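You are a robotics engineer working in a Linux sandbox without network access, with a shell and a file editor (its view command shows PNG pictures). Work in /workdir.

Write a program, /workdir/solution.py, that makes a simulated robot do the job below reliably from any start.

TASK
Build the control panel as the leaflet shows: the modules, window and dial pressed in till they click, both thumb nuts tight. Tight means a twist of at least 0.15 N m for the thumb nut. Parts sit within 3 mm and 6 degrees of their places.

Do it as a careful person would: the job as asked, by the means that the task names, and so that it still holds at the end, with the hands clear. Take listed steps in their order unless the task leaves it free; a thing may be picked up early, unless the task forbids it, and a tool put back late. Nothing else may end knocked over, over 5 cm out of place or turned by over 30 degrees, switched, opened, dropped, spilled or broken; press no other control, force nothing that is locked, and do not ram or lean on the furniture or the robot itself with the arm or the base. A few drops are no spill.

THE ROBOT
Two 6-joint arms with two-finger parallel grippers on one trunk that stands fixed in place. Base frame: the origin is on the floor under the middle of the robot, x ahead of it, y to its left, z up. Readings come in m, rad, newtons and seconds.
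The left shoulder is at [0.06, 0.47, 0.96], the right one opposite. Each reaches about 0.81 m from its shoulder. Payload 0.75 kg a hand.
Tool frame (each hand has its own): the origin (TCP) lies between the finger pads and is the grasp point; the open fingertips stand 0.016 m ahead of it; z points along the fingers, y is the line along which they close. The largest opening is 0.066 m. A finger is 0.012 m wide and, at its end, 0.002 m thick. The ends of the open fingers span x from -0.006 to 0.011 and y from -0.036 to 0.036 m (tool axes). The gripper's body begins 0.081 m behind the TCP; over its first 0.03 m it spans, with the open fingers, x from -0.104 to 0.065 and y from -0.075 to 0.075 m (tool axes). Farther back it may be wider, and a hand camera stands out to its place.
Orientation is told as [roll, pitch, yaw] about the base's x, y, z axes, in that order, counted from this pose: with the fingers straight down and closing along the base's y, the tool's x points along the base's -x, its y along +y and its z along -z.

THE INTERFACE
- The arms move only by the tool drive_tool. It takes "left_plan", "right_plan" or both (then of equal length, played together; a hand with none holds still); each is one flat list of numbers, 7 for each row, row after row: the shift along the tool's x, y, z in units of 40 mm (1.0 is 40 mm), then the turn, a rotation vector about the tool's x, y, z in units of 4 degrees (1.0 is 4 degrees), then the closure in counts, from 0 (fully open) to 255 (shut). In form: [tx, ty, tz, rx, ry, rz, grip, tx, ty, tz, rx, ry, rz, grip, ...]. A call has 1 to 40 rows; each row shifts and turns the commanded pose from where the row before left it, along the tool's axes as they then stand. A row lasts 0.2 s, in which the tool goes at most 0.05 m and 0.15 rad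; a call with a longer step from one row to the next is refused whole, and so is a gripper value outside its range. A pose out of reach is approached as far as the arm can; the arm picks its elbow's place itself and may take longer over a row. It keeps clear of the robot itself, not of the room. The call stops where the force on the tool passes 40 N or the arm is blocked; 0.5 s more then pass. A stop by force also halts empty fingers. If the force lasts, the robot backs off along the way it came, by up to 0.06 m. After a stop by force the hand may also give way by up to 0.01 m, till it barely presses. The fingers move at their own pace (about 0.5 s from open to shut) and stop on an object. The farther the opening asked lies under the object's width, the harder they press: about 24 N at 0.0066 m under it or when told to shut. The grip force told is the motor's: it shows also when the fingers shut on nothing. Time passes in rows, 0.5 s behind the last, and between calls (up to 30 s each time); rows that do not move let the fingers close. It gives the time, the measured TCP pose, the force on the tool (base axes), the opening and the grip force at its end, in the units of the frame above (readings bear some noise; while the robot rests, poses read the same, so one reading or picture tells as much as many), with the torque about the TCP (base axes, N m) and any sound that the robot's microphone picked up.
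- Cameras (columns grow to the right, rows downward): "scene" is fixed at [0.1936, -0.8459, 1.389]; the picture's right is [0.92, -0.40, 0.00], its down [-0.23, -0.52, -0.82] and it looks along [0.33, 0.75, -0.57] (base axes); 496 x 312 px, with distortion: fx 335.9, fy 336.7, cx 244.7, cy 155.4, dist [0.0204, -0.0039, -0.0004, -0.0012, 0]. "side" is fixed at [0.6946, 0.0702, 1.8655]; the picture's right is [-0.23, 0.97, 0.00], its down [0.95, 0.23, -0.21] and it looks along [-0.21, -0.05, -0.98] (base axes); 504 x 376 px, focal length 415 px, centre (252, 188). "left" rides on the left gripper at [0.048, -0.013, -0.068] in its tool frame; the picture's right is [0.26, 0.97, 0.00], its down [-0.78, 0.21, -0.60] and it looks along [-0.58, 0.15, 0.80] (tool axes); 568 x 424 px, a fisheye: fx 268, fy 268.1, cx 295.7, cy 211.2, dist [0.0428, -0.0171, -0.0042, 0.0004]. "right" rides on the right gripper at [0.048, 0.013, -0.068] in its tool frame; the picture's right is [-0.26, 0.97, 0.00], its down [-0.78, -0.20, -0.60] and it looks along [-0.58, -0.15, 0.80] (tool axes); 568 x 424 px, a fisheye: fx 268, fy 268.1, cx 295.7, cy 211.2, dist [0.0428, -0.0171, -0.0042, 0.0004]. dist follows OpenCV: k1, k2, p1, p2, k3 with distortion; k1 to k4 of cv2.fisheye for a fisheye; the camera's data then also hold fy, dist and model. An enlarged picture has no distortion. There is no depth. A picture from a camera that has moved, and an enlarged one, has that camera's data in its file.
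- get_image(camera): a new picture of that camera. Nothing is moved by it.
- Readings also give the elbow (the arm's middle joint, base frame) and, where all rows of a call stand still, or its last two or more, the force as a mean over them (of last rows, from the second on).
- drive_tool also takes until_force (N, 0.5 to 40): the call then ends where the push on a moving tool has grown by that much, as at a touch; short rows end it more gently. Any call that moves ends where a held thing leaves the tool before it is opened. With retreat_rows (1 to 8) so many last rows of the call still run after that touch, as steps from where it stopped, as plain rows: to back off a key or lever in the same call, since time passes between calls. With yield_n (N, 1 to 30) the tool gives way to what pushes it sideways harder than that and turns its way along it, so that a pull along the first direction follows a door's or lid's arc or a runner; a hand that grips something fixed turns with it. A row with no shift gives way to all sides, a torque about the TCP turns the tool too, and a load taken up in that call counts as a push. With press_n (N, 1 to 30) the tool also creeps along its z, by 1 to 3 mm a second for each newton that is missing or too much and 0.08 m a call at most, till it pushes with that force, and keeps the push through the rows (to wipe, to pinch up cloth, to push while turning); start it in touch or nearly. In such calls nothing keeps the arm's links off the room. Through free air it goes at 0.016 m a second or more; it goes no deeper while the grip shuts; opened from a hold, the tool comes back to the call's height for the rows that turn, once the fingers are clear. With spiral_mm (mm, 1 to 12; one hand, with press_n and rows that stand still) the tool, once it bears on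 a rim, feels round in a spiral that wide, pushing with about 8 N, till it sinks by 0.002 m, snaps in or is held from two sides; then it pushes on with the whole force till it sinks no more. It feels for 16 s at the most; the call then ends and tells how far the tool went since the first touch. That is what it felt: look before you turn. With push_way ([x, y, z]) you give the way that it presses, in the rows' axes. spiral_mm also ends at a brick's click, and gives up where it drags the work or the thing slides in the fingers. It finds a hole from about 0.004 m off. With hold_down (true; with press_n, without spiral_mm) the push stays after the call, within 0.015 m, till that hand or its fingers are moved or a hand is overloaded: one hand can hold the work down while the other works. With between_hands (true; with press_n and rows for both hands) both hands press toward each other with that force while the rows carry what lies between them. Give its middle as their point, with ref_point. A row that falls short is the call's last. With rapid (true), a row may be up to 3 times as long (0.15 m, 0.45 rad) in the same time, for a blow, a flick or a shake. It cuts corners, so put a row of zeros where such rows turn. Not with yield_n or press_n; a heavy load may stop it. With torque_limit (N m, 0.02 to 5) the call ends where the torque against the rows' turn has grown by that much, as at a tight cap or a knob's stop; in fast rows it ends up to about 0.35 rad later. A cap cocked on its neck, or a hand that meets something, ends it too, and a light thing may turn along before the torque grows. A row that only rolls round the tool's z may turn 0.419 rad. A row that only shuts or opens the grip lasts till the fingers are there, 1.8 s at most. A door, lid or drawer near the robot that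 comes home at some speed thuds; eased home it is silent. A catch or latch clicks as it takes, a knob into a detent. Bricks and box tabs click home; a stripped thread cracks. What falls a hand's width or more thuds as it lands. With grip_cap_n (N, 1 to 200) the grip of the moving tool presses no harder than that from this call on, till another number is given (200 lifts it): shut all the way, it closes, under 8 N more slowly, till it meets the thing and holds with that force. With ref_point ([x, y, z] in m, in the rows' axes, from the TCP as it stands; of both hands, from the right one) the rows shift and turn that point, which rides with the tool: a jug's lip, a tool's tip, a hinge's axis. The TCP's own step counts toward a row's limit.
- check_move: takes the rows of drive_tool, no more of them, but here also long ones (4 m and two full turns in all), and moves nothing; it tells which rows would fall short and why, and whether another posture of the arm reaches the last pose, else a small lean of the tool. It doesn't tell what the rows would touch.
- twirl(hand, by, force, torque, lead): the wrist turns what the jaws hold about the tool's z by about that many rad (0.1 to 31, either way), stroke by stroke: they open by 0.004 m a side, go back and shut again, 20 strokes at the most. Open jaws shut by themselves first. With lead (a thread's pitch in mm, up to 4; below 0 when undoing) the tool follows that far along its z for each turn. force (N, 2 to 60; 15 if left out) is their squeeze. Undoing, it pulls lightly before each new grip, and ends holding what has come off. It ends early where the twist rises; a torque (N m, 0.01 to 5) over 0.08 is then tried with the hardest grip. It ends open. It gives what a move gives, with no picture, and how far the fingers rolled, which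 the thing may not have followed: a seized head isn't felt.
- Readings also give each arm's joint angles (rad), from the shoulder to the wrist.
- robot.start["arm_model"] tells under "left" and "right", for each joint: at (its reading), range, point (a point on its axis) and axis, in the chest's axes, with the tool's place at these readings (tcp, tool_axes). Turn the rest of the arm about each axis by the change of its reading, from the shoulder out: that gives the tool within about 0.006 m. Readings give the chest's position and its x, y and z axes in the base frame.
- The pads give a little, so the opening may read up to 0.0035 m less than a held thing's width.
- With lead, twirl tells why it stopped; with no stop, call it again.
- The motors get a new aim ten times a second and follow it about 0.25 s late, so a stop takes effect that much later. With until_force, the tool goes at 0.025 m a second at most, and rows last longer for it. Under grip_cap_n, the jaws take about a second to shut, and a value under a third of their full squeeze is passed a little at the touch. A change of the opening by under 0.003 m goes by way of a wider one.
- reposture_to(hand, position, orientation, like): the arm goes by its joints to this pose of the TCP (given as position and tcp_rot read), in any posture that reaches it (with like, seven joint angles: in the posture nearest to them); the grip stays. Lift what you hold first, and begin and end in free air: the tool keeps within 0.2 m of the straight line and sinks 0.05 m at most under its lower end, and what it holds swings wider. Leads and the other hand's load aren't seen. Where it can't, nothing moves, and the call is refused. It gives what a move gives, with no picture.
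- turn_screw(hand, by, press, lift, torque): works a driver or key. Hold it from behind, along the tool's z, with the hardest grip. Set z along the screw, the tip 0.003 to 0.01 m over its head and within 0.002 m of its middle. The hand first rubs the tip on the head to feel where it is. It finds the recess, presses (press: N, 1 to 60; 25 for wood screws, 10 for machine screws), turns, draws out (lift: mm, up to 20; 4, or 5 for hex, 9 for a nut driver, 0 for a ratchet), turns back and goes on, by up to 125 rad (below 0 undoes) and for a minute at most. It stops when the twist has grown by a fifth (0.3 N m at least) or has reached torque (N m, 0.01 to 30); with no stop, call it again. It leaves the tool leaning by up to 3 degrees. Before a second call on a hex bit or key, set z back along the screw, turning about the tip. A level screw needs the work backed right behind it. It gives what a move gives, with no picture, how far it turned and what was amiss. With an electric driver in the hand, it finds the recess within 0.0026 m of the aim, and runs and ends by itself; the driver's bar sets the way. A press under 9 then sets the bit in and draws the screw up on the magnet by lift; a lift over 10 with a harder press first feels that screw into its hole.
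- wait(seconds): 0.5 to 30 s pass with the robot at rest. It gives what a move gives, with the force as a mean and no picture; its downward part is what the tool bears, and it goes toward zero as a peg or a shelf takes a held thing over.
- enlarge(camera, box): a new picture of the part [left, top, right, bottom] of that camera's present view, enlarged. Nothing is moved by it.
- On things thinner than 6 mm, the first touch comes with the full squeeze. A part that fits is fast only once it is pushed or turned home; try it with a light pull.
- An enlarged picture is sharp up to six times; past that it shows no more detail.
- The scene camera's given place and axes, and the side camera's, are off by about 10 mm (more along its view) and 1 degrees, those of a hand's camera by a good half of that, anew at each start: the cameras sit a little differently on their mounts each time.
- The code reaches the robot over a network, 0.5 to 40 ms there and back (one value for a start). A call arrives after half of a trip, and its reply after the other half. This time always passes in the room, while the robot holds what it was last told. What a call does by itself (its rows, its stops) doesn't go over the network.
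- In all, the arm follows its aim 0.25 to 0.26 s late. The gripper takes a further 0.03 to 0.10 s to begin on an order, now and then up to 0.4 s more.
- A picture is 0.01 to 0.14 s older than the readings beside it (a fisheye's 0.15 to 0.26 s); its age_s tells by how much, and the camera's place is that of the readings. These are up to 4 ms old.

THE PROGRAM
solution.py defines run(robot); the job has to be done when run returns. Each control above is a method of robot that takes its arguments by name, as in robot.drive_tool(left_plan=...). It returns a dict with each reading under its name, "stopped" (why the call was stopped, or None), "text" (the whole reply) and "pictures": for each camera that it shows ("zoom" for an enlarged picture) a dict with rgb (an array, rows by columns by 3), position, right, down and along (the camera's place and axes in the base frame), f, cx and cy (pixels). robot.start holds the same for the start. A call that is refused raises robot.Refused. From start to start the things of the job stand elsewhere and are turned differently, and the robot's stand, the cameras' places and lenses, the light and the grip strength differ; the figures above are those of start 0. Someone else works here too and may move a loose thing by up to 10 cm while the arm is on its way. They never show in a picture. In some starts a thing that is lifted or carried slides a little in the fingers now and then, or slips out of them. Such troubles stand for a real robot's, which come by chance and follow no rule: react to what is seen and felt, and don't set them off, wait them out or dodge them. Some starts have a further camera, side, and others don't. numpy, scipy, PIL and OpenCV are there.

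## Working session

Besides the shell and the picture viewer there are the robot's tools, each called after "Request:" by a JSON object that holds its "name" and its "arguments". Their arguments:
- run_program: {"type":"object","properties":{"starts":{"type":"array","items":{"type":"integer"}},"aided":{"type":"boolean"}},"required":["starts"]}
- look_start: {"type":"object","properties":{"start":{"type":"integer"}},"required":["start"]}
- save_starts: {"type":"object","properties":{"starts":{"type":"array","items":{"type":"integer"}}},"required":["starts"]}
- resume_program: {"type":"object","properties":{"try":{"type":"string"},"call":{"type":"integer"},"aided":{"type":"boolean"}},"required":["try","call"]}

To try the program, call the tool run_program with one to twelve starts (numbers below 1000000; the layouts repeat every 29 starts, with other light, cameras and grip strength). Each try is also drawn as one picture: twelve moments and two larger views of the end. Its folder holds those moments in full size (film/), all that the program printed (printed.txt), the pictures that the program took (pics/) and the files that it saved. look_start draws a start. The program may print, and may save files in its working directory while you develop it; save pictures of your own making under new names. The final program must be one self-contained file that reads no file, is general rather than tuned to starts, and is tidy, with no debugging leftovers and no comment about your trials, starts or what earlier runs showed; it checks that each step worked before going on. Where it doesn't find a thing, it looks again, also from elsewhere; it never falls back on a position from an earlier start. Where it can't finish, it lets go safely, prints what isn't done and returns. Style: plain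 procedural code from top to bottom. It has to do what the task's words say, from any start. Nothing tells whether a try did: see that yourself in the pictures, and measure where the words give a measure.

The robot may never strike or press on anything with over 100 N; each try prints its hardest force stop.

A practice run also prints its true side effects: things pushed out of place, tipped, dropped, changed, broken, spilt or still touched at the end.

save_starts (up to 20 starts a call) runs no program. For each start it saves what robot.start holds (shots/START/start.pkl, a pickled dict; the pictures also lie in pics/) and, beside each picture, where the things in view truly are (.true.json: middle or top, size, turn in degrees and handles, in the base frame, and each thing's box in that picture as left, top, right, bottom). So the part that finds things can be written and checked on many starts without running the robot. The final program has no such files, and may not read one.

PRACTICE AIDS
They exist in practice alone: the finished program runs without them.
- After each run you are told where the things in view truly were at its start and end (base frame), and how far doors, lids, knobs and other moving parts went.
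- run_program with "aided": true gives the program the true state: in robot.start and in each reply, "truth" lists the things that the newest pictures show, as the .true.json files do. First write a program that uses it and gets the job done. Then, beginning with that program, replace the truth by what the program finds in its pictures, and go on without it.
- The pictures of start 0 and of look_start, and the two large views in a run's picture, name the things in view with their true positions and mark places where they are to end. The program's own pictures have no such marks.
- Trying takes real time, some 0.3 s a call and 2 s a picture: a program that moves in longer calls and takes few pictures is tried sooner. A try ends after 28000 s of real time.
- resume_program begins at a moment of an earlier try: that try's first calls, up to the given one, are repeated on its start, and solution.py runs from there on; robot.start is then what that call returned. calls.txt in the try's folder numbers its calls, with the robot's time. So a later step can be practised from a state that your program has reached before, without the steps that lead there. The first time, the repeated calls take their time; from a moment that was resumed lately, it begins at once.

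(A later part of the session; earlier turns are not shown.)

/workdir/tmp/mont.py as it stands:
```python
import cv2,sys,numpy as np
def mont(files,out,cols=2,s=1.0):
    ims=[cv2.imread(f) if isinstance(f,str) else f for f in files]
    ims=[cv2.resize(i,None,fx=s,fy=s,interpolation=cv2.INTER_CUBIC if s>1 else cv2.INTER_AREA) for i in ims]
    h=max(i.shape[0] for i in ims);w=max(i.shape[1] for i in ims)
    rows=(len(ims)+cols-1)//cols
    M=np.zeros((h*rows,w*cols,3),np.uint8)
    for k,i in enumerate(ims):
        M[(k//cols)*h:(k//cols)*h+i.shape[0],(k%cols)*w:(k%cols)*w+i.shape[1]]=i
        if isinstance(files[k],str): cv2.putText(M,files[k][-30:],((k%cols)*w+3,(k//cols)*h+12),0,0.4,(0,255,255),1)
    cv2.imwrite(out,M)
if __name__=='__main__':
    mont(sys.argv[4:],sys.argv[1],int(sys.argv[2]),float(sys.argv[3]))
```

View /workdir/tmp/a.png

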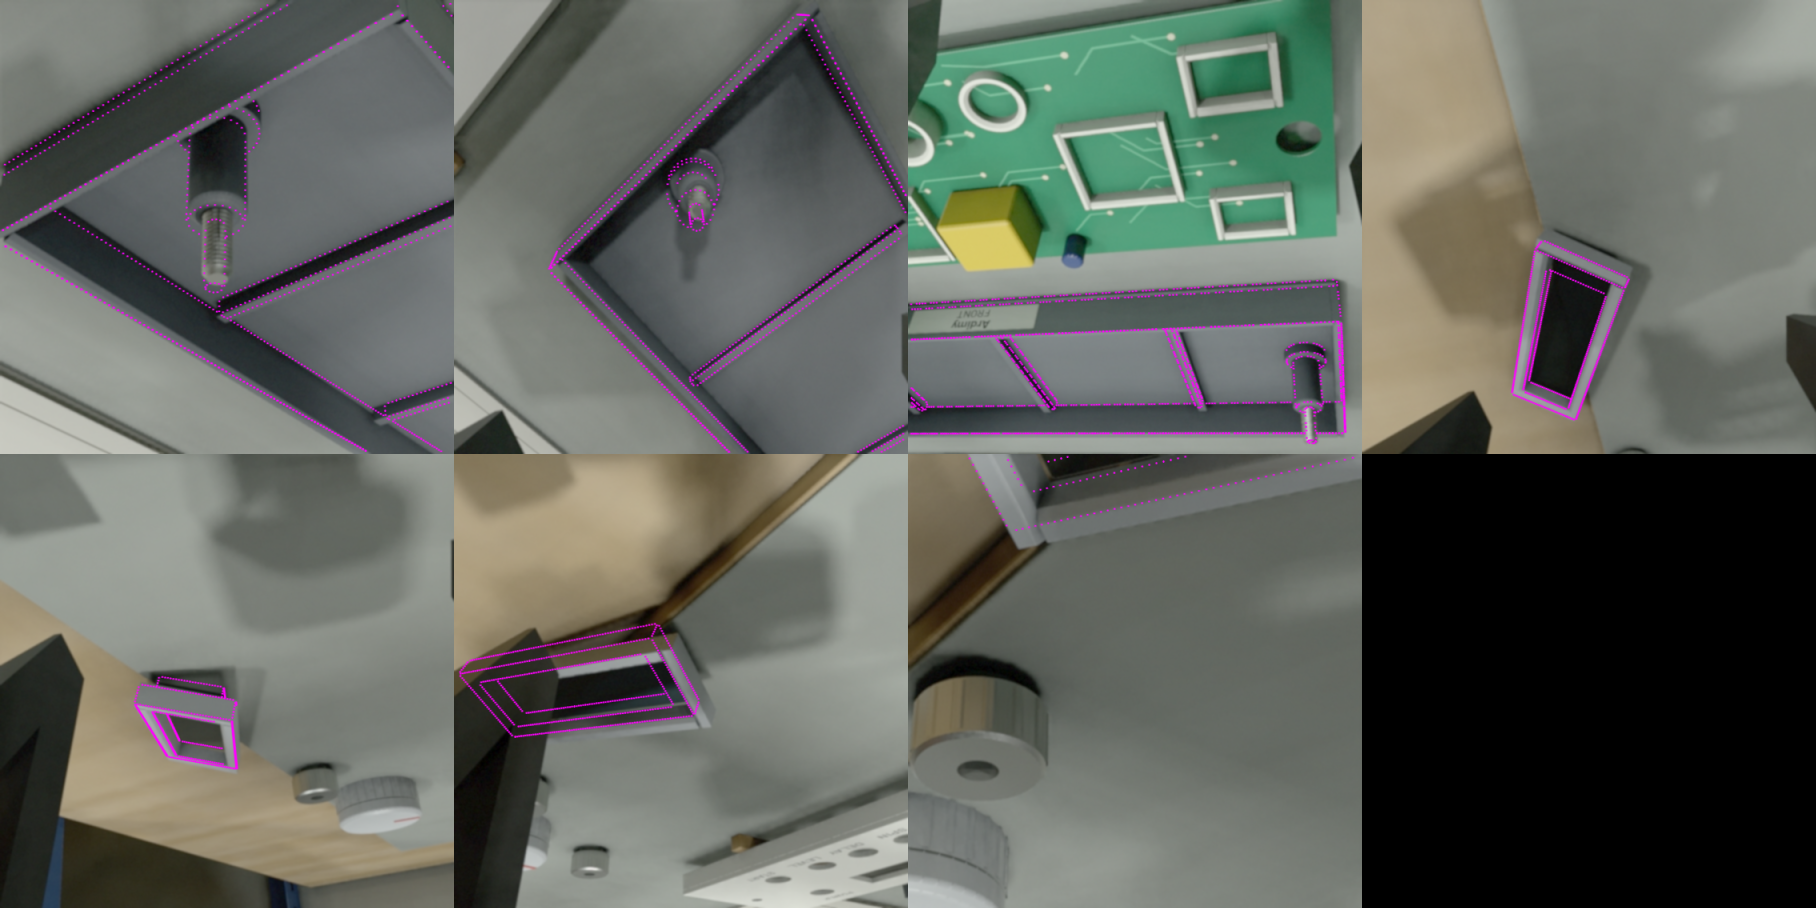

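```bash
cd /workdir; ls; ls src dev runs
```

```text
dev
pics
runs
shots
solution.py
src
start0
tmp
dev:
an.py
base.py
c1.py
c2.py
c3.py
c4.py
c5.py
c6.py
c7.py
cad.py
cal.pkl
calx.pkl
cv.py
e1.py
e2.py
e3.py
e4.py

runs:
003_start0
004_start0
005_start0
005_start1
005_start2
005_start3
006_start16
006_start20
006_start21
007_start0
008_start0
008_start10
008_start7

src:
00_head.py
10_shapes.py
20_parts.py
30_vision.py
```

```bash
cd /workdir; cat src/00_head.py src/10_shapes.py src/20_parts.py src/30_vision.py
```

```text
"""Builds the control panel of the leaflet with two arms and their hand cameras."""
import cv2
import numpy as np
from scipy import ndimage
from scipy.spatial.transform import Rotation

MM = 0.001
DEG = np.pi / 180
X, Y, Z = np.eye(3)


# ---------------------------------------------------------------- poses

def unit(v):
    return v / (np.linalg.norm(v, axis=-1, keepdims=True) + 1e-12)


def turn(vector):
    return cv2.Rodrigues(np.asarray(vector, float))[0]


def turn_vector(rotation):
    return Rotation.from_matrix(rotation).as_rotvec()


def frame(rotation=None, place=(0, 0, 0)):
    pose = np.eye(4)
    if rotation is not None:
        pose[:3, :3] = rotation
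    pose[:3, 3] = place
    return pose


def inverse(pose):
    return frame(pose[:3, :3].T, -pose[:3, :3].T @ pose[:3, 3])


def carry(pose, points):
    return points @ pose[:3, :3].T + pose[:3, 3]


def nudged(pose, step):
    """The pose shifted by step[:3] and turned about its origin by step[3:], in the outer axes."""
    return frame(turn(step[3:]) @ pose[:3, :3], pose[:3, 3] + step[:3])


def shifted(pose, shift):
    return frame(pose[:3, :3], pose[:3, 3] + shift)


def difference(pose, other):
    """The step that nudges other onto pose."""
    return np.r_[pose[:3, 3] - other[:3, 3], turn_vector(pose[:3, :3] @ other[:3, :3].T)]


def spread(shift, angle):
    """Covariance of a step, from standard deviations in mm and degrees."""
    return np.diag(np.r_[np.ones(3) * shift * MM, np.ones(3) * angle * DEG] ** 2)


# ---------------------------------------------------------------- shapes

def prism(x, y, width, depth, foot, top, bevel=0.0, holes=(), shade=0, weight=(1.0, 1.0)):
    """An upright box, or a cylinder if depth is None, in mm; foot == top makes it a printed mark.

    holes are (x, y, width, depth) and go right through. shade is 1 if the top face is brighter
    than what borders on it, -1 if darker. weight tells how well the top and the other edges show.
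    """
    def section(x, y, width, depth):
        return np.array([x, y, width / 2, (width if depth is None else depth) / 2]) * MM, depth is None

    return {"section": section(x, y, width, depth), "foot": foot * MM, "top": top * MM, "bevel": bevel * MM,
            "holes": [section(*hole) for hole in holes], "shade": shade, "weight": weight}


def rim(section, pitch):
    """Points round a section, and the outward normals there."""
    (x, y, a, b), is_round = section
    if is_round:
        count = max(12, int(2 * np.pi * a / pitch + 0.3))
        angle = (np.arange(count) + 0.5) * 2 * np.pi / count
        normals = np.c_[np.cos(angle), np.sin(angle), 0 * angle]
        return [x, y, 0] + a * normals, normals
    points, normals = [], []
    for normal, along, out, half in ((X, Y, a, b), (Y, -X, b, a), (-X, -Y, a, b), (-Y, X, b, a)):
        count = max(1, int(2 * half / pitch + 0.3))
        offsets = ((np.arange(count) + 0.5) / count * 2 - 1) * max(half - 0.6 * MM, 0)
        points.append([x, y, 0] + out * normal + offsets[:, None] * along)
        normals.append(np.tile(normal, (count, 1)))
    return np.vstack(points), np.vstack(normals)


def shape(pitch, *prisms):
    """Samples the edges of the prisms every pitch mm.

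    A row of edges holds: point, tangent, the normals of the two faces, bevel, shade, weight.
    A cylinder's flanks are its axis with the radius as bevel and no faces.
    """
    pitch *= MM
    rows = []

    def add(points, tangent, first, second, bevel, shade, weight):
        columns = [np.broadcast_to(v, points.shape) for v in (points, tangent, first, second, [bevel, shade, weight])]
        if weight:
            rows.append(np.hstack(columns))

    for body in prisms:
        foot, top, (top_weight, side_weight) = body["foot"], body["top"], body["weight"]
        for section, sign in [(body["section"], 1)] + [(hole, -1) for hole in body["holes"]]:
            bevel = body["bevel"]
            points, normals = rim(section, pitch)
            normals = sign * normals
            points = points - bevel * normals
            add(points + (top - bevel) * Z, np.cross(Z, normals), normals, Z, bevel, body["shade"], top_weight)
            if top == foot:
                continue
            add(points + (foot + bevel) * Z, np.cross(Z, normals), normals, -Z, bevel, 0, side_weight)
            count = int((top - foot - 2 * bevel) / pitch + 0.3)
            if sign < 0 or count < 2:
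                continue
            (x, y, a, b), is_round = section
            line = [x, y, foot + bevel] + ((np.arange(count) + 0.5) / count * (top - foot - 2 * bevel))[:, None] * Z
            for i in (-1, 1):
                if is_round:
                    add(line, i * Z, 0, 0, a, 0, side_weight)
                else:
                    for j in (-1, 1):
                        add(line + [i * (a - bevel), j * (b - bevel), 0], Z, i * X, j * Y, bevel, 0, side_weight)
    solids = [body for body in prisms if body["top"] > body["foot"]]
    low = np.min([[*(s["section"][0][:2] - s["section"][0][2:]), s["foot"]] for s in solids], axis=0)
    high = np.max([[*(s["section"][0][:2] + s["section"][0][2:]), s["top"]] for s in solids], axis=0)
    corners = np.array([[x, y, z] for x in (low[0], high[0]) for y in (low[1], high[1]) for z in (low[2], high[2])])
    return {"edges": np.vstack(rows), "solids": solids, "low": low, "high": high, "corners": corners}


def crossing(section, starts, ways):
    """Where the rays starts + t * ways enter and leave a section."""
    (x, y, a, b), is_round = section
    p, d = starts[:, :2] - [x, y], ways[:, :2] + 1e-12
    if is_round:
        dd = (d * d).sum(1)
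        middle = -(p * d).sum(1) / dd
        half = np.sqrt(np.maximum(middle ** 2 - ((p * p).sum(1) - a * a) / dd, 0))
        return middle - half, middle + half
    middle, half = -p / d, [a, b] / np.abs(d)
    return (middle - half).max(1), (middle + half).min(1)


def hidden(model, points, eye):
    """Which points the model hides from the eye, all in the model's frame."""
    ways = unit(eye - points)
    rise = ways[:, 2] + 1e-12
    result = np.zeros(len(points), bool)
    for body in model["solids"]:
        low, high = (body["foot"] - points[:, 2]) / rise, (body["top"] - points[:, 2]) / rise
        enter, leave = crossing(body["section"], points, ways)
        enter = np.maximum(np.maximum(enter, np.minimum(low, high)), 0.3 * MM + 1.5 * body["bevel"])
        leave = np.minimum(leave, np.maximum(low, high))
        hit = np.flatnonzero(leave > enter + 0.05 * MM)
        for hole in body["holes"]:
            first, last = crossing(hole, points[hit], ways[hit])
            hit = hit[(first > enter[hit] + 0.05 * MM) | (last < leave[hit] - 0.05 * MM)]
        result[hit] = True
    return result


def edge_points(edges, eye):
    """Where the edges show from the eye, allowing for their bevels, and which of them face it."""
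    points, tangents, first, second = edges[:, 0:3], edges[:, 3:6], edges[:, 6:9], edges[:, 9:12]
    sight = unit(eye - points)
    a, b = (first * sight).sum(1), (second * sight).sum(1)
    across = unit(np.cross(tangents, sight))
    across[(across * (first + second)).sum(1) < 0] *= -1
    crease = (a > 0) & (b > 0)
    across[crease] = unit(first + second)[crease]
    flank = ~first.any(1)
    facing = flank | ((np.maximum(a, b) > 0.08) & ~(crease & (np.minimum(a, b) < 0.02)))
    return points + edges[:, 12:13] * across, facing & (np.abs((tangents * sight).sum(1)) < 0.985)


# ---------------------------------------------------------------- the kit
# A part's x runs along the panel to the right, its y to the back, its z up from its foot.

BUTTON_SPOTS = [(-24, -25), (4, -25), (32, -25), (60, -25), (94, -25), (100, 22)]
POST_SPOTS = [(-138, 0), (138, 0)]


def socket(x, y, width, depth, top):
    outer = (width + 5.7, None) if depth is None else (width + 5.35, depth + 5.35)
    inner = (width + 0.8, None if depth is None else depth + 0.8)
    return prism(x, y, *outer, 2, top, holes=[(x, y, *inner)], shade=1, weight=(1, 0.3))


BOARD = shape(
    2,
    prism(0, 0, 296, 92, 0, 2, holes=[(x, y, 13, None) for x, y in POST_SPOTS], weight=(1, 0)),
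    *[socket(x, y, 14, None, 11.9) for x, y in BUTTON_SPOTS],
    socket(-54, -29, 14, None, 5.9), socket(124, -28, 18, 12, 6.7), socket(32, 20, 80, 30, 6.7),
    socket(-85, 0, 28, 28, 6.7), socket(-122, 27, 20, 15, 6.7), socket(-122, -27, 20, 15, 6.7),
    prism(-35, 18, 26, 24, 2, 19, 0.6), prism(128, 34, 8, None, 2, 12, 0.6), prism(-58, 37, 8, None, 2, 12, 0.6))


# ---------------------------------------------------------------- fitting shapes to pictures

def project(view, points):
    """Pixels of points that are given in the camera's frame."""
    return points[..., :2] / np.maximum(points[..., 2:], 1e-3) * view["f"] + view["centre"]


def sample(image, pixels):
    pixels = pixels.astype(np.float32)
    return cv2.remap(image, pixels[..., 0], pixels[..., 1], cv2.INTER_LINEAR, borderMode=cv2.BORDER_REPLICATE)


def in_sight(view, pixels):
    """Which pixels lie in the picture and not on the hand's own fingers."""
    height, width = view["free"].shape
    column, row = np.round(pixels).astype(int).T
    inside = (column > 2) & (column < width - 3) & (row > 2) & (row < height - 3)
    return inside & view["free"][np.clip(row, 0, height - 1), np.clip(column, 0, width - 1)]


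def outline(view, model, pose, others=(), limit=600, clip=True):
    """The model's visible edge points, their normals in the picture, their shades and weights."""
    to_camera = inverse(view["pose"]) @ pose
    eye = inverse(to_camera)[:3, 3]
    edges = model["edges"]
    points, keep = edge_points(edges, eye)
    seen = carry(to_camera, points)
    keep &= seen[:, 2] > 0.02
    if clip:
        keep &= in_sight(view, project(view, seen))
    index = np.flatnonzero(keep)
    if len(index) > limit:
        index = index[np.linspace(0, len(index) - 1, limit).astype(int)]
    index = index[~hidden(model, points[index], eye)]
    for other_model, other_pose in others:
        over = inverse(other_pose) @ pose
        index = index[~hidden(other_model, carry(over, points[index]), carry(over, eye))]
    edges, seen = edges[index], seen[index]
    pixels = project(view, seen)
    along = unit(project(view, seen + 1e-4 * edges[:, 3:6] @ to_camera[:3, :3].T) - pixels)
    outward = project(view, seen + 1e-4 * edges[:, 6:9] @ to_camera[:3, :3].T) - pixels
    normals = along[:, ::-1] * [1, -1]
    normals[(normals * outward).sum(1) < 0] *= -1
    return {"index": index, "points": points[index], "pixels": pixels, "normals": normals,
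            "shade": edges[:, 13], "weight": edges[:, 14]}


def edge_candidates(view, line, reach):
    """The edges in the picture along each normal: their offsets in pixels and strengths from 0 to 1."""
    steps = np.arange(-reach - 2, reach + 3)
    normals = line["normals"]
    spots = line["pixels"][:, None] + steps[:, None] * normals[:, None]
    aside = 1.6 * normals[:, None, ::-1] * [1, -1]
    profile = sum(sample(view["smooth"], spots + k * aside) for k in (-1, 0, 1)) / 3
    slope = (profile[:, 2:] - profile[:, :-2]) / 2
    size = np.sqrt((slope ** 2).mean(2))
    size[slope.sum(2) * line["shade"][:, None] > 0] *= 0.1
    before, here, after = size[:, :-2], size[:, 1:-1], size[:, 2:]
    floor = view["noise"] + 0.012 * profile[:, 2:-2].mean(2)
    peak = (here > before) & (here >= after) & (here > floor)
    offsets = steps[2:-2] + np.clip(0.5 * (after - before) / (2 * here - before - after + 1e-6), -0.5, 0.5)
    strength = np.where(peak, (here - floor) / (here + 1.5 * floor), 0)
    best = np.argsort(-strength, axis=1)[:, :6]
    return np.take_along_axis(offsets, best, 1), np.take_along_axis(strength, best, 1)


def edge_motion(view, line, pose):
    """How far the pose has moved the outline along its normals, and the derivative by a step."""
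    arms = line["points"] @ pose[:3, :3].T
    seen = carry(inverse(view["pose"]), arms + pose[:3, 3])
    normals = line["normals"]
    moved = ((project(view, seen) - line["pixels"]) * normals).sum(1)
    slope = np.c_[normals, -(normals * seen[:, :2]).sum(1) / seen[:, 2]] * (view["f"] / seen[:, 2:])
    slope = slope @ view["pose"][:3, :3].T
    return moved, np.c_[slope, np.cross(arms, slope)]


def fit(view, model, pose, prior, doubt, others=(), reach=12):
    """Draws the model from pose onto the edges of the picture, held by the prior pose and its doubt.

    Gives the pose, the information that the picture adds, the share of the outline
    that lies on an edge, and how many points of the outline were in sight.
    """
    stiffness = np.linalg.inv(doubt)
    result = {"pose": pose, "information": np.zeros((6, 6)), "share": 0.0, "count": 0}
    for reach, widths in ((reach, np.geomspace(reach / 2, 1.6, 8)), (5, (2.0, 1.5, 1.2, 1.0, 1.0))):
        line = outline(view, model, pose, others)
        if len(line["index"]) < 12:
            return result
        offsets, strength = edge_candidates(view, line, int(reach))
        thinning = min(1.0, 60 / len(offsets))
        for width in widths:
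            moved, slope = edge_motion(view, line, pose)
            misses = offsets - moved[:, None]
            votes = strength * np.exp(-0.5 * (misses / width) ** 2)
            total = votes.sum(1)
            miss = (votes * misses).sum(1) / (total + 1e-9)
            weights = line["weight"] * total / (total + 0.15) * thinning / (0.6 * width) ** 2
            information = slope.T @ (slope * weights[:, None])
            pull = slope.T @ (weights * miss)
            step = np.linalg.solve(information + stiffness, pull + stiffness @ difference(prior, pose))
            pose = nudged(pose, step)
    found = (np.minimum(3 * strength, 1) * np.exp(-0.5 * (misses / 1.5) ** 2)).max(1)
    return {"pose": pose, "information": information, "pull": pull - information @ step,
            "share": float(np.average(found, weights=line["weight"])), "count": len(found)}


def direction_map(view, shrink):
    """The direction of the edge at each pixel as a doubled angle, weighted by its clearness."""
    if shrink not in view["maps"]:
        image = cv2.resize(view["smooth"], None, fx=1 / shrink, fy=1 / shrink, interpolation=cv2.INTER_AREA)
        dx, dy = (cv2.Sobel(image, cv2.CV_32F, *order, scale=1 / 8) for order in ((1, 0), (0, 1)))
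        xx, yy, xy = (dx * dx).mean(2), (dy * dy).mean(2), (dx * dy).mean(2)
        floor = (view["noise"] + 0.03 * image.mean(2)) ** 2
        free = cv2.resize(view["free"].astype(np.float32), image.shape[1::-1], interpolation=cv2.INTER_AREA)
        doubled = np.dstack([xx - yy, 2 * xy]) * (free / (xx + yy + floor))[..., None]
        view["maps"][shrink] = cv2.GaussianBlur(doubled, (0, 0), 0.7).astype(np.float32)
    return view["maps"][shrink]


def slide(view, model, pose, radius, shrink, others=()):
    """Slides the model's outline up to radius pixels over the picture; gives the best score and pose."""
    line = outline(view, model, pose, others, limit=260)
    if len(line["index"]) < 12:
        return -1.0, pose
    span = int(np.ceil(radius / shrink))
    padded = np.pad(direction_map(view, shrink), ((span + 1,) * 2, (span + 1,) * 2, (0, 0)))
    nx, ny = line["normals"].T
    wanted = (np.c_[nx * nx - ny * ny, 2 * nx * ny] * line["weight"][:, None]).astype(np.float32)
    column, row = (np.round((line["pixels"] + 0.5) / shrink - 0.5).astype(int) + 1).T
    windows = np.lib.stride_tricks.sliding_window_view(padded, (2 * span + 1,) * 2, axis=(0, 1))
    scores = np.tensordot(wanted, windows[row, column], 2) / line["weight"].sum()
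    steps = np.arange(-span, span + 1)
    scores -= 0.04 * (steps[:, None] ** 2 + steps ** 2) / span ** 2
    i, j = np.unravel_index(np.argmax(scores), scores.shape)
    middle = line["pixels"].mean(0) - view["centre"]
    rays = unit(np.array([[*middle, view["f"]], [*(middle + shrink * steps[[j, i]]), view["f"]]]))
    depth = carry(inverse(view["pose"]) @ pose, line["points"]).mean(0)
    return float(scores[i, j]), shifted(pose, view["pose"][:3, :3] @ (rays[1] - rays[0]) * np.linalg.norm(depth))


def make_view(picture, pose):
    """Prepares an enlarged picture, taken by a camera at pose, for fitting."""
    image = picture["rgb"].astype(np.float32)
    smooth = cv2.GaussianBlur(image, (0, 0), 0.8)
    noise = 1.5 * float(np.median(np.abs(smooth[::4, 2:] - smooth[::4, :-2])))
    return {"smooth": smooth, "noise": max(noise, 0.3), "f": picture["f"], "pose": pose, "maps": {},
            "centre": np.array([picture["cx"], picture["cy"]]) - 0.5, "free": np.ones(image.shape[:2], bool)}
```

```bash
cd /workdir; cat dev/base.py dev/an.py dev/c3.py dev/cv.py
```

```text
import numpy as np, cv2, pickle, time
from scipy.spatial.transform import Rotation as Rot
R0=np.diag([-1.,1,-1])
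class Log:
    def __init__(s,robot):
        s.r=robot; s.start=robot.start; s.f=open('log.pkl','wb'); s.put('start',{},robot.start); s.last=robot.start
    def put(s,name,kw,r):
        q={k:(v if k!='pictures' else {c:{a:b for a,b in p.items() if a!='rgb'} for c,p in v.items()}) for k,v in r.items()}
        pickle.dump((name,kw,q,time.time()),s.f); s.f.flush()
    def __getattr__(s,name):
        def f(**kw):
            r=getattr(s.r,name)(**kw); s.put(name,kw,r)
            if 'left_position' in r: s.last=r
            return r
        return f
def pose(r,h):
    return np.array(r[h+'_position']), Rot.from_euler('xyz',r[h+'_tcp_rot']).as_matrix()@R0
def ori(roll=0,pitch=0,yaw=0): return Rot.from_euler('xyz',[roll,pitch,yaw],degrees=True).as_matrix()@R0
def rows_to(p0,Ra,p1,Rb,grip,step=.045,n=None):
    rv=Rot.from_matrix(Ra.T@Rb).as_rotvec()
    n=n or int(max(1,np.ceil(np.linalg.norm(p1-p0)/step),np.ceil(np.linalg.norm(rv)/.14)))
    out=[];R=Ra
    for i in range(n):
        out+=list(R.T@(p1-p0)/n/.04)+list(np.degrees(rv/n)/4)+[grip]
        R=R@Rot.from_rotvec(rv/n).as_matrix()
    return [float(x) for x in out]
def go(robot,h,p,R,grip=0,still=2,**kw):
    p0,Ra=pose(robot.last,h)
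    r=robot.drive_tool(**{h+'_plan':rows_to(p0,Ra,np.array(p,float),R,grip)+[0,0,0,0,0,0,grip]*still},**kw)
    if r['stopped']: print('STOP',r['stopped'])
    return r
def camR(p): return np.array([p['right'],p['down'],p['along']]).T
def fish(p,d):
    r=np.hypot(d[0],d[1]); th=np.arctan2(r,d[2]); k=p['dist']
    td=th*(1+k[0]*th**2+k[1]*th**4+k[2]*th**6+k[3]*th**8)
    return np.array([p['cx']+p['f']*td*d[0]/r,p['cy']+p['fy']*td*d[1]/r])
def mount(robot,h):
    p=robot.start['pictures'][h]; t,R=pose(robot.start,h)
    return R.T@(p['position']-t),R.T@camR(p)
def zoom(robot,h,X,half):
    t,R=pose(robot.last,h); c,C=mount(robot,h)
    d=(R@C).T@(np.array(X)-t-R@c); u=fish(robot.start['pictures'][h],d); w=268*np.arctan(half/np.linalg.norm(d))
    u=np.clip(u,[w,w],[568-w,424-w])
    return robot.enlarge(camera=h,box=[float(x) for x in (u[0]-w,u[1]-w,u[0]+w,u[1]+w)])
def aim(robot,h,X,dist,yaw,pitch,off,grip=0):
    "put X at dist from the camera, off degrees from tool z toward the fingers"
    R=ori(pitch=pitch,yaw=yaw); c,C=mount(robot,h); a=np.radians(off)
    p=np.array(X)-R@(c+dist*np.array([-np.sin(a),-c[1]/.048*np.sin(a),np.cos(a)]))
    go(robot,h,p,R,grip)
import pickle,glob,numpy as np,json,cv2,sys
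from scipy.spatial.transform import Rotation as Rot
sys.path.insert(0,'/workdir/tmp')
from mont import mont
np.set_printoptions(precision=3,suppress=True,linewidth=200)
def rundir(n):
    if isinstance(n,tuple): return glob.glob('/workdir/runs/%03d_start%d'%n)[0]
    return n if isinstance(n,str) else sorted(glob.glob('/workdir/runs/%03d_*'%n))[0]
def load(n):
    out=[]
    with open(rundir(n)+'/log.pkl','rb') as f:
        while True:
            try: out.append(pickle.load(f))
            except (EOFError,pickle.UnpicklingError): break
    return out
def fk(m,q,chest=(0,0,.96)):
    R=np.eye(3);t=np.zeros(3);A=[];P=[]
    for i in (0,1,3,4,5,6):
        a=np.array(m['axis'][i]);a/=np.linalg.norm(a);p=np.array(m['point'][i])
        A.append(R@a);P.append(R@p+t)
        Ri=Rot.from_rotvec(a*(q[i]-m['at'][i])).as_matrix()
        t=R@(p-Ri@p)+t;R=R@Ri
    p=R@np.array(m['tcp'])+t
    A=np.array(A);P=np.array(P)
    J=np.vstack([np.cross(A,p-P).T,A.T])
    return p+chest,R@np.array(m['tool_axes']).T,J
def lib(pattern='[0-9]*'):
    g={}
    for f in sorted(glob.glob('/workdir/src/%s.py'%pattern)): exec(compile(open(f).read(),f,'exec'),g)
    return g
def pic(run,name):
    if isinstance(name,int): name='%03d_zoom'%name
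    b=rundir(run)+'/pics/'+name
    p=json.load(open(b+'.json')); p['rgb']=cv2.imread(b+'.png')[...,::-1].copy()
    for k in ('position','right','down','along'): p[k]=np.array(p[k])
    T=np.eye(4); U,_,V=np.linalg.svd(np.array([p['right'],p['down'],p['along']]).T); T[:3,:3]=U@V; T[:3,3]=p['position']; p['T']=T
    return p
def truth(run):
    T={}
    for t in load(run)[0][2]['truth']: T.setdefault(t['name'],[]).append(t)
    return T
def tpose(t):
    P=np.eye(4); P[:3,:3]=Rot.from_euler('z',t['yaw'],degrees=True).as_matrix(); P[:3,3]=[*t['centre'][:2],t['foot_top_z'][0]]; return P
def draw(G,view,items,gamma=.7,txt=None):
    im=(255*(np.clip(view['smooth'],0,255)/255)**gamma).astype(np.uint8)[...,::-1].copy()
    im[~view['free']]=im[~view['free']]//2+np.uint8([50,0,0])
    for k,(m,P) in enumerate(items):
        for u in G['outline'](view,m,P,[it for j,it in enumerate(items) if j!=k],limit=1500)['pixels']:
            cv2.circle(im,tuple(int(x) for x in np.round(u*16)),10,[(255,0,255),(0,255,255),(0,0,255),(255,255,0)][k%4],-1,cv2.LINE_AA,4)
    if txt: cv2.putText(im,txt,(4,20),0,.7,(0,255,255),2)
    return im
def zooms(run):
    "list of (picture name, kw, last reading, log index)"
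    L=load(run); names=sorted(glob.glob(rundir(run)+'/pics/*zoom.png'),key=lambda f:int(f.split('/')[-1].split('_')[0])); out=[]
    for i,(name,kw,r,t) in enumerate(L):
        if 'left_position' in r: last=r
        if name=='enlarge' and len(out)<len(names): out.append((names[len(out)].split('/')[-1][:-4],kw,last,i))
    return out
import os; os.environ['OPENBLAS_NUM_THREADS']='1'
from cad import *
from base import pose as rpose
from scipy.optimize import least_squares
np.set_printoptions(formatter={'float':lambda x:'%5.2f'%x})
D=pickle.load(open('cal.pkl','rb')); JI=[0,1,3,4,5,6]
def chain(m,q):
    T=np.eye(4);A=[];P=[];Ts=[]
    for i,x in zip(JI,q):
        a=unit(np.array(m['axis'][i]));p=np.array(m['point'][i])+[0,0,.96]
        A.append(T[:3,:3]@a);P.append(carry(T,p)); R=turn(a*(x-m['at'][i])); T=T@frame(R,p-R@p)
    return T,np.array(A),np.array(P)
U=np.repeat([MM,DEG],3)
def prep(run,h):
    m=load(run)[0][2]['arm_model'][h]; ds=[d for d in D[run] if d['h']==h]
    for d in ds:
        d['q']=np.array(d['r'][h+'_joint angles'])[JI]; d['F'],A,P=chain(m,d['q']); t,R=rpose(d['r'],h)
        J=np.vstack([np.cross(A,t-P).T,A.T]); d['J']=J; d['tau']=-J.T@np.r_[d['r'][h+'_ft_force'],d['r'][h+'_torque']]
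        pts=[((P[1]+P[2])/2,.8,1),((P[2]+P[4])/2,.75,2),(P[4]*.45+t*.55,1.,5)]
        d['g']=np.array([sum(mm*A[j]@np.cross(c-P[j],-9.81*Z) for c,mm,l in pts if l>=j) for j in range(6)])
        d['A']=A;d['P']=P;d['t']=t
    return m,ds
def model(x,m,d,mode):
    dq=x[12:18]*DEG
    if 'g' in mode: dq=dq+x[18:24]*DEG*d['g']
    if 's' in mode: dq=dq+x[24:30]*DEG*np.tanh(d['g']/.03)
    if 't' in mode: dq=dq+x[30:36]*DEG*d['tau']
    T=chain(m,d['q']+dq)[0]@inverse(d['F'])@d['read']@nudged(np.eye(4),x[6:12]*U)
    c=frame(None,[.42,0,.76]); W=c@nudged(np.eye(4),x[:6]*U)@inverse(c)
    return W@T
def res(x,m,ds,mode):
    o=frame(None,[0,0,.15])
    return np.array([difference(d['true']@o,model(x,m,d,mode)@o)/U for d in ds])
if __name__=='__main__':
  for run in D:
    for h in ('right','left'):
        m,ds=prep(run,h); ds=ds[:28]
        for mode in ('','g','gs','gst'):
            sig=np.r_[.5,.5,.5,.01,.01,.3,5,5,5,1,1,1,[3]*6,[1]*18]
            s=least_squares(lambda x:np.r_[(res(x,m,ds,mode)/[.5,.5,.5,.15,.15,.15]).ravel(),x/sig],np.zeros(36),max_nfev=6)
            x=s.x; print(run,h,mode.ljust(3),res(x,m,ds,mode).std(0))
            if mode=='gs': print('    M',x[6:12],'off',x[12:18],'\n    g',x[18:24],'s',x[24:30])
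from c3 import *
C=pickle.load(open('calx.pkl','rb'))
def cview(run,n):
    z=[z for z in zooms(run) if z[0]=='%03d_zoom'%n][0]; h=z[1]['camera']; m,x=C[run[1],h]; p=pic(run,n)
    q=np.array(z[2][h+'_joint angles'])[JI]
    v=make_view(p,model(x,m,dict(q=q,F=chain(m,q)[0],read=p['T']),'')); v['h']=h; v['r']=z[2]; v['read']=p['T']; return v
def joint(build,par,views,P,sig=1.5,iters=12,dev=(.5,.1),psig=(5,1),w0=8):
    keys=list(par); p0=dict(par); par=dict(par); n=len(keys); devs=[np.zeros(6) for v in views]; P0=P; K=np.linalg.inv(spread(*dev)); KP=np.linalg.inv(spread(*psig))
    for wd in np.geomspace(w0,1.2,iters):
        m=build(**par); ms=[build(**{**par,k:par[k]+1e-4}) for k in keys]
        H=np.zeros((n+6,n+6)); H[:n,:n]=np.eye(n)/sig**2; H[n:,n:]=KP; b=np.r_[np.array([p0[k]-par[k] for k in keys])/sig**2,KP@difference(P0,P)]; back=[];sh=[]
        for i,v in enumerate(views):
            Q=nudged(P,devs[i]); line=outline(v,m,Q,limit=3000); off,st=edge_candidates(v,line,int(2*wd+3))
            votes=st*np.exp(-.5*(off/wd)**2); tot=votes.sum(1); miss=(votes*off).sum(1)/(tot+1e-9); w=line['weight']*tot/(tot+.15)*.5/wd**2; sh.append(np.average(tot>.1,weights=line['weight']))
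            _,J=edge_motion(v,line,Q); eye=(inverse(Q)@v['pose'])[:3,3]
            A=np.array([((edge_points(q['edges'][line['index']],eye)[0]-line['points'])@Q[:3,:3].T*J[:,:3]).sum(1)/1e-4 for q in ms]).T
            A[np.abs(A)>100]=0; A=np.c_[A,J]
            S=np.linalg.inv(J.T@(J*w[:,None])+K); B=A.T@(J*w[:,None]); c=J.T@(w*miss)-K@devs[i]
            H+=A.T@(A*w[:,None])-B@S@B.T; b+=A.T@(w*miss)-B@S@c; back.append((S,B,c))
        d=np.linalg.solve(H,b); P=nudged(P,d[n:])
        for i,(S,B,c) in enumerate(back): devs[i]=devs[i]+S@(c-B.T@d)
        for k,x in zip(keys,d): par[k]+=x
    sd=np.sqrt(np.diag(np.linalg.inv(H)))
    print(', '.join('%s=%.2f(%.2f)'%(k,par[k],s) for k,s in zip(keys,sd))); print('  ',np.round(sh,2),P[:3,3]*1e3,turn_vector(P[:3,:3])/DEG)
    return par,[draw(G,v,[(build(**par),nudged(P,d))],.6) for v,d in zip(views,devs)],P
def tri(views,px):
    A=0;b=0
    for v,u in zip(views,px):
        d=v['pose'][:3,:3]@unit(np.r_[np.array(u)-v['centre'],v['f']]); M=np.eye(3)-np.outer(d,d); A=A+M;b=b+M@v['pose'][:3,3]
    return np.linalg.solve(A,b)
```

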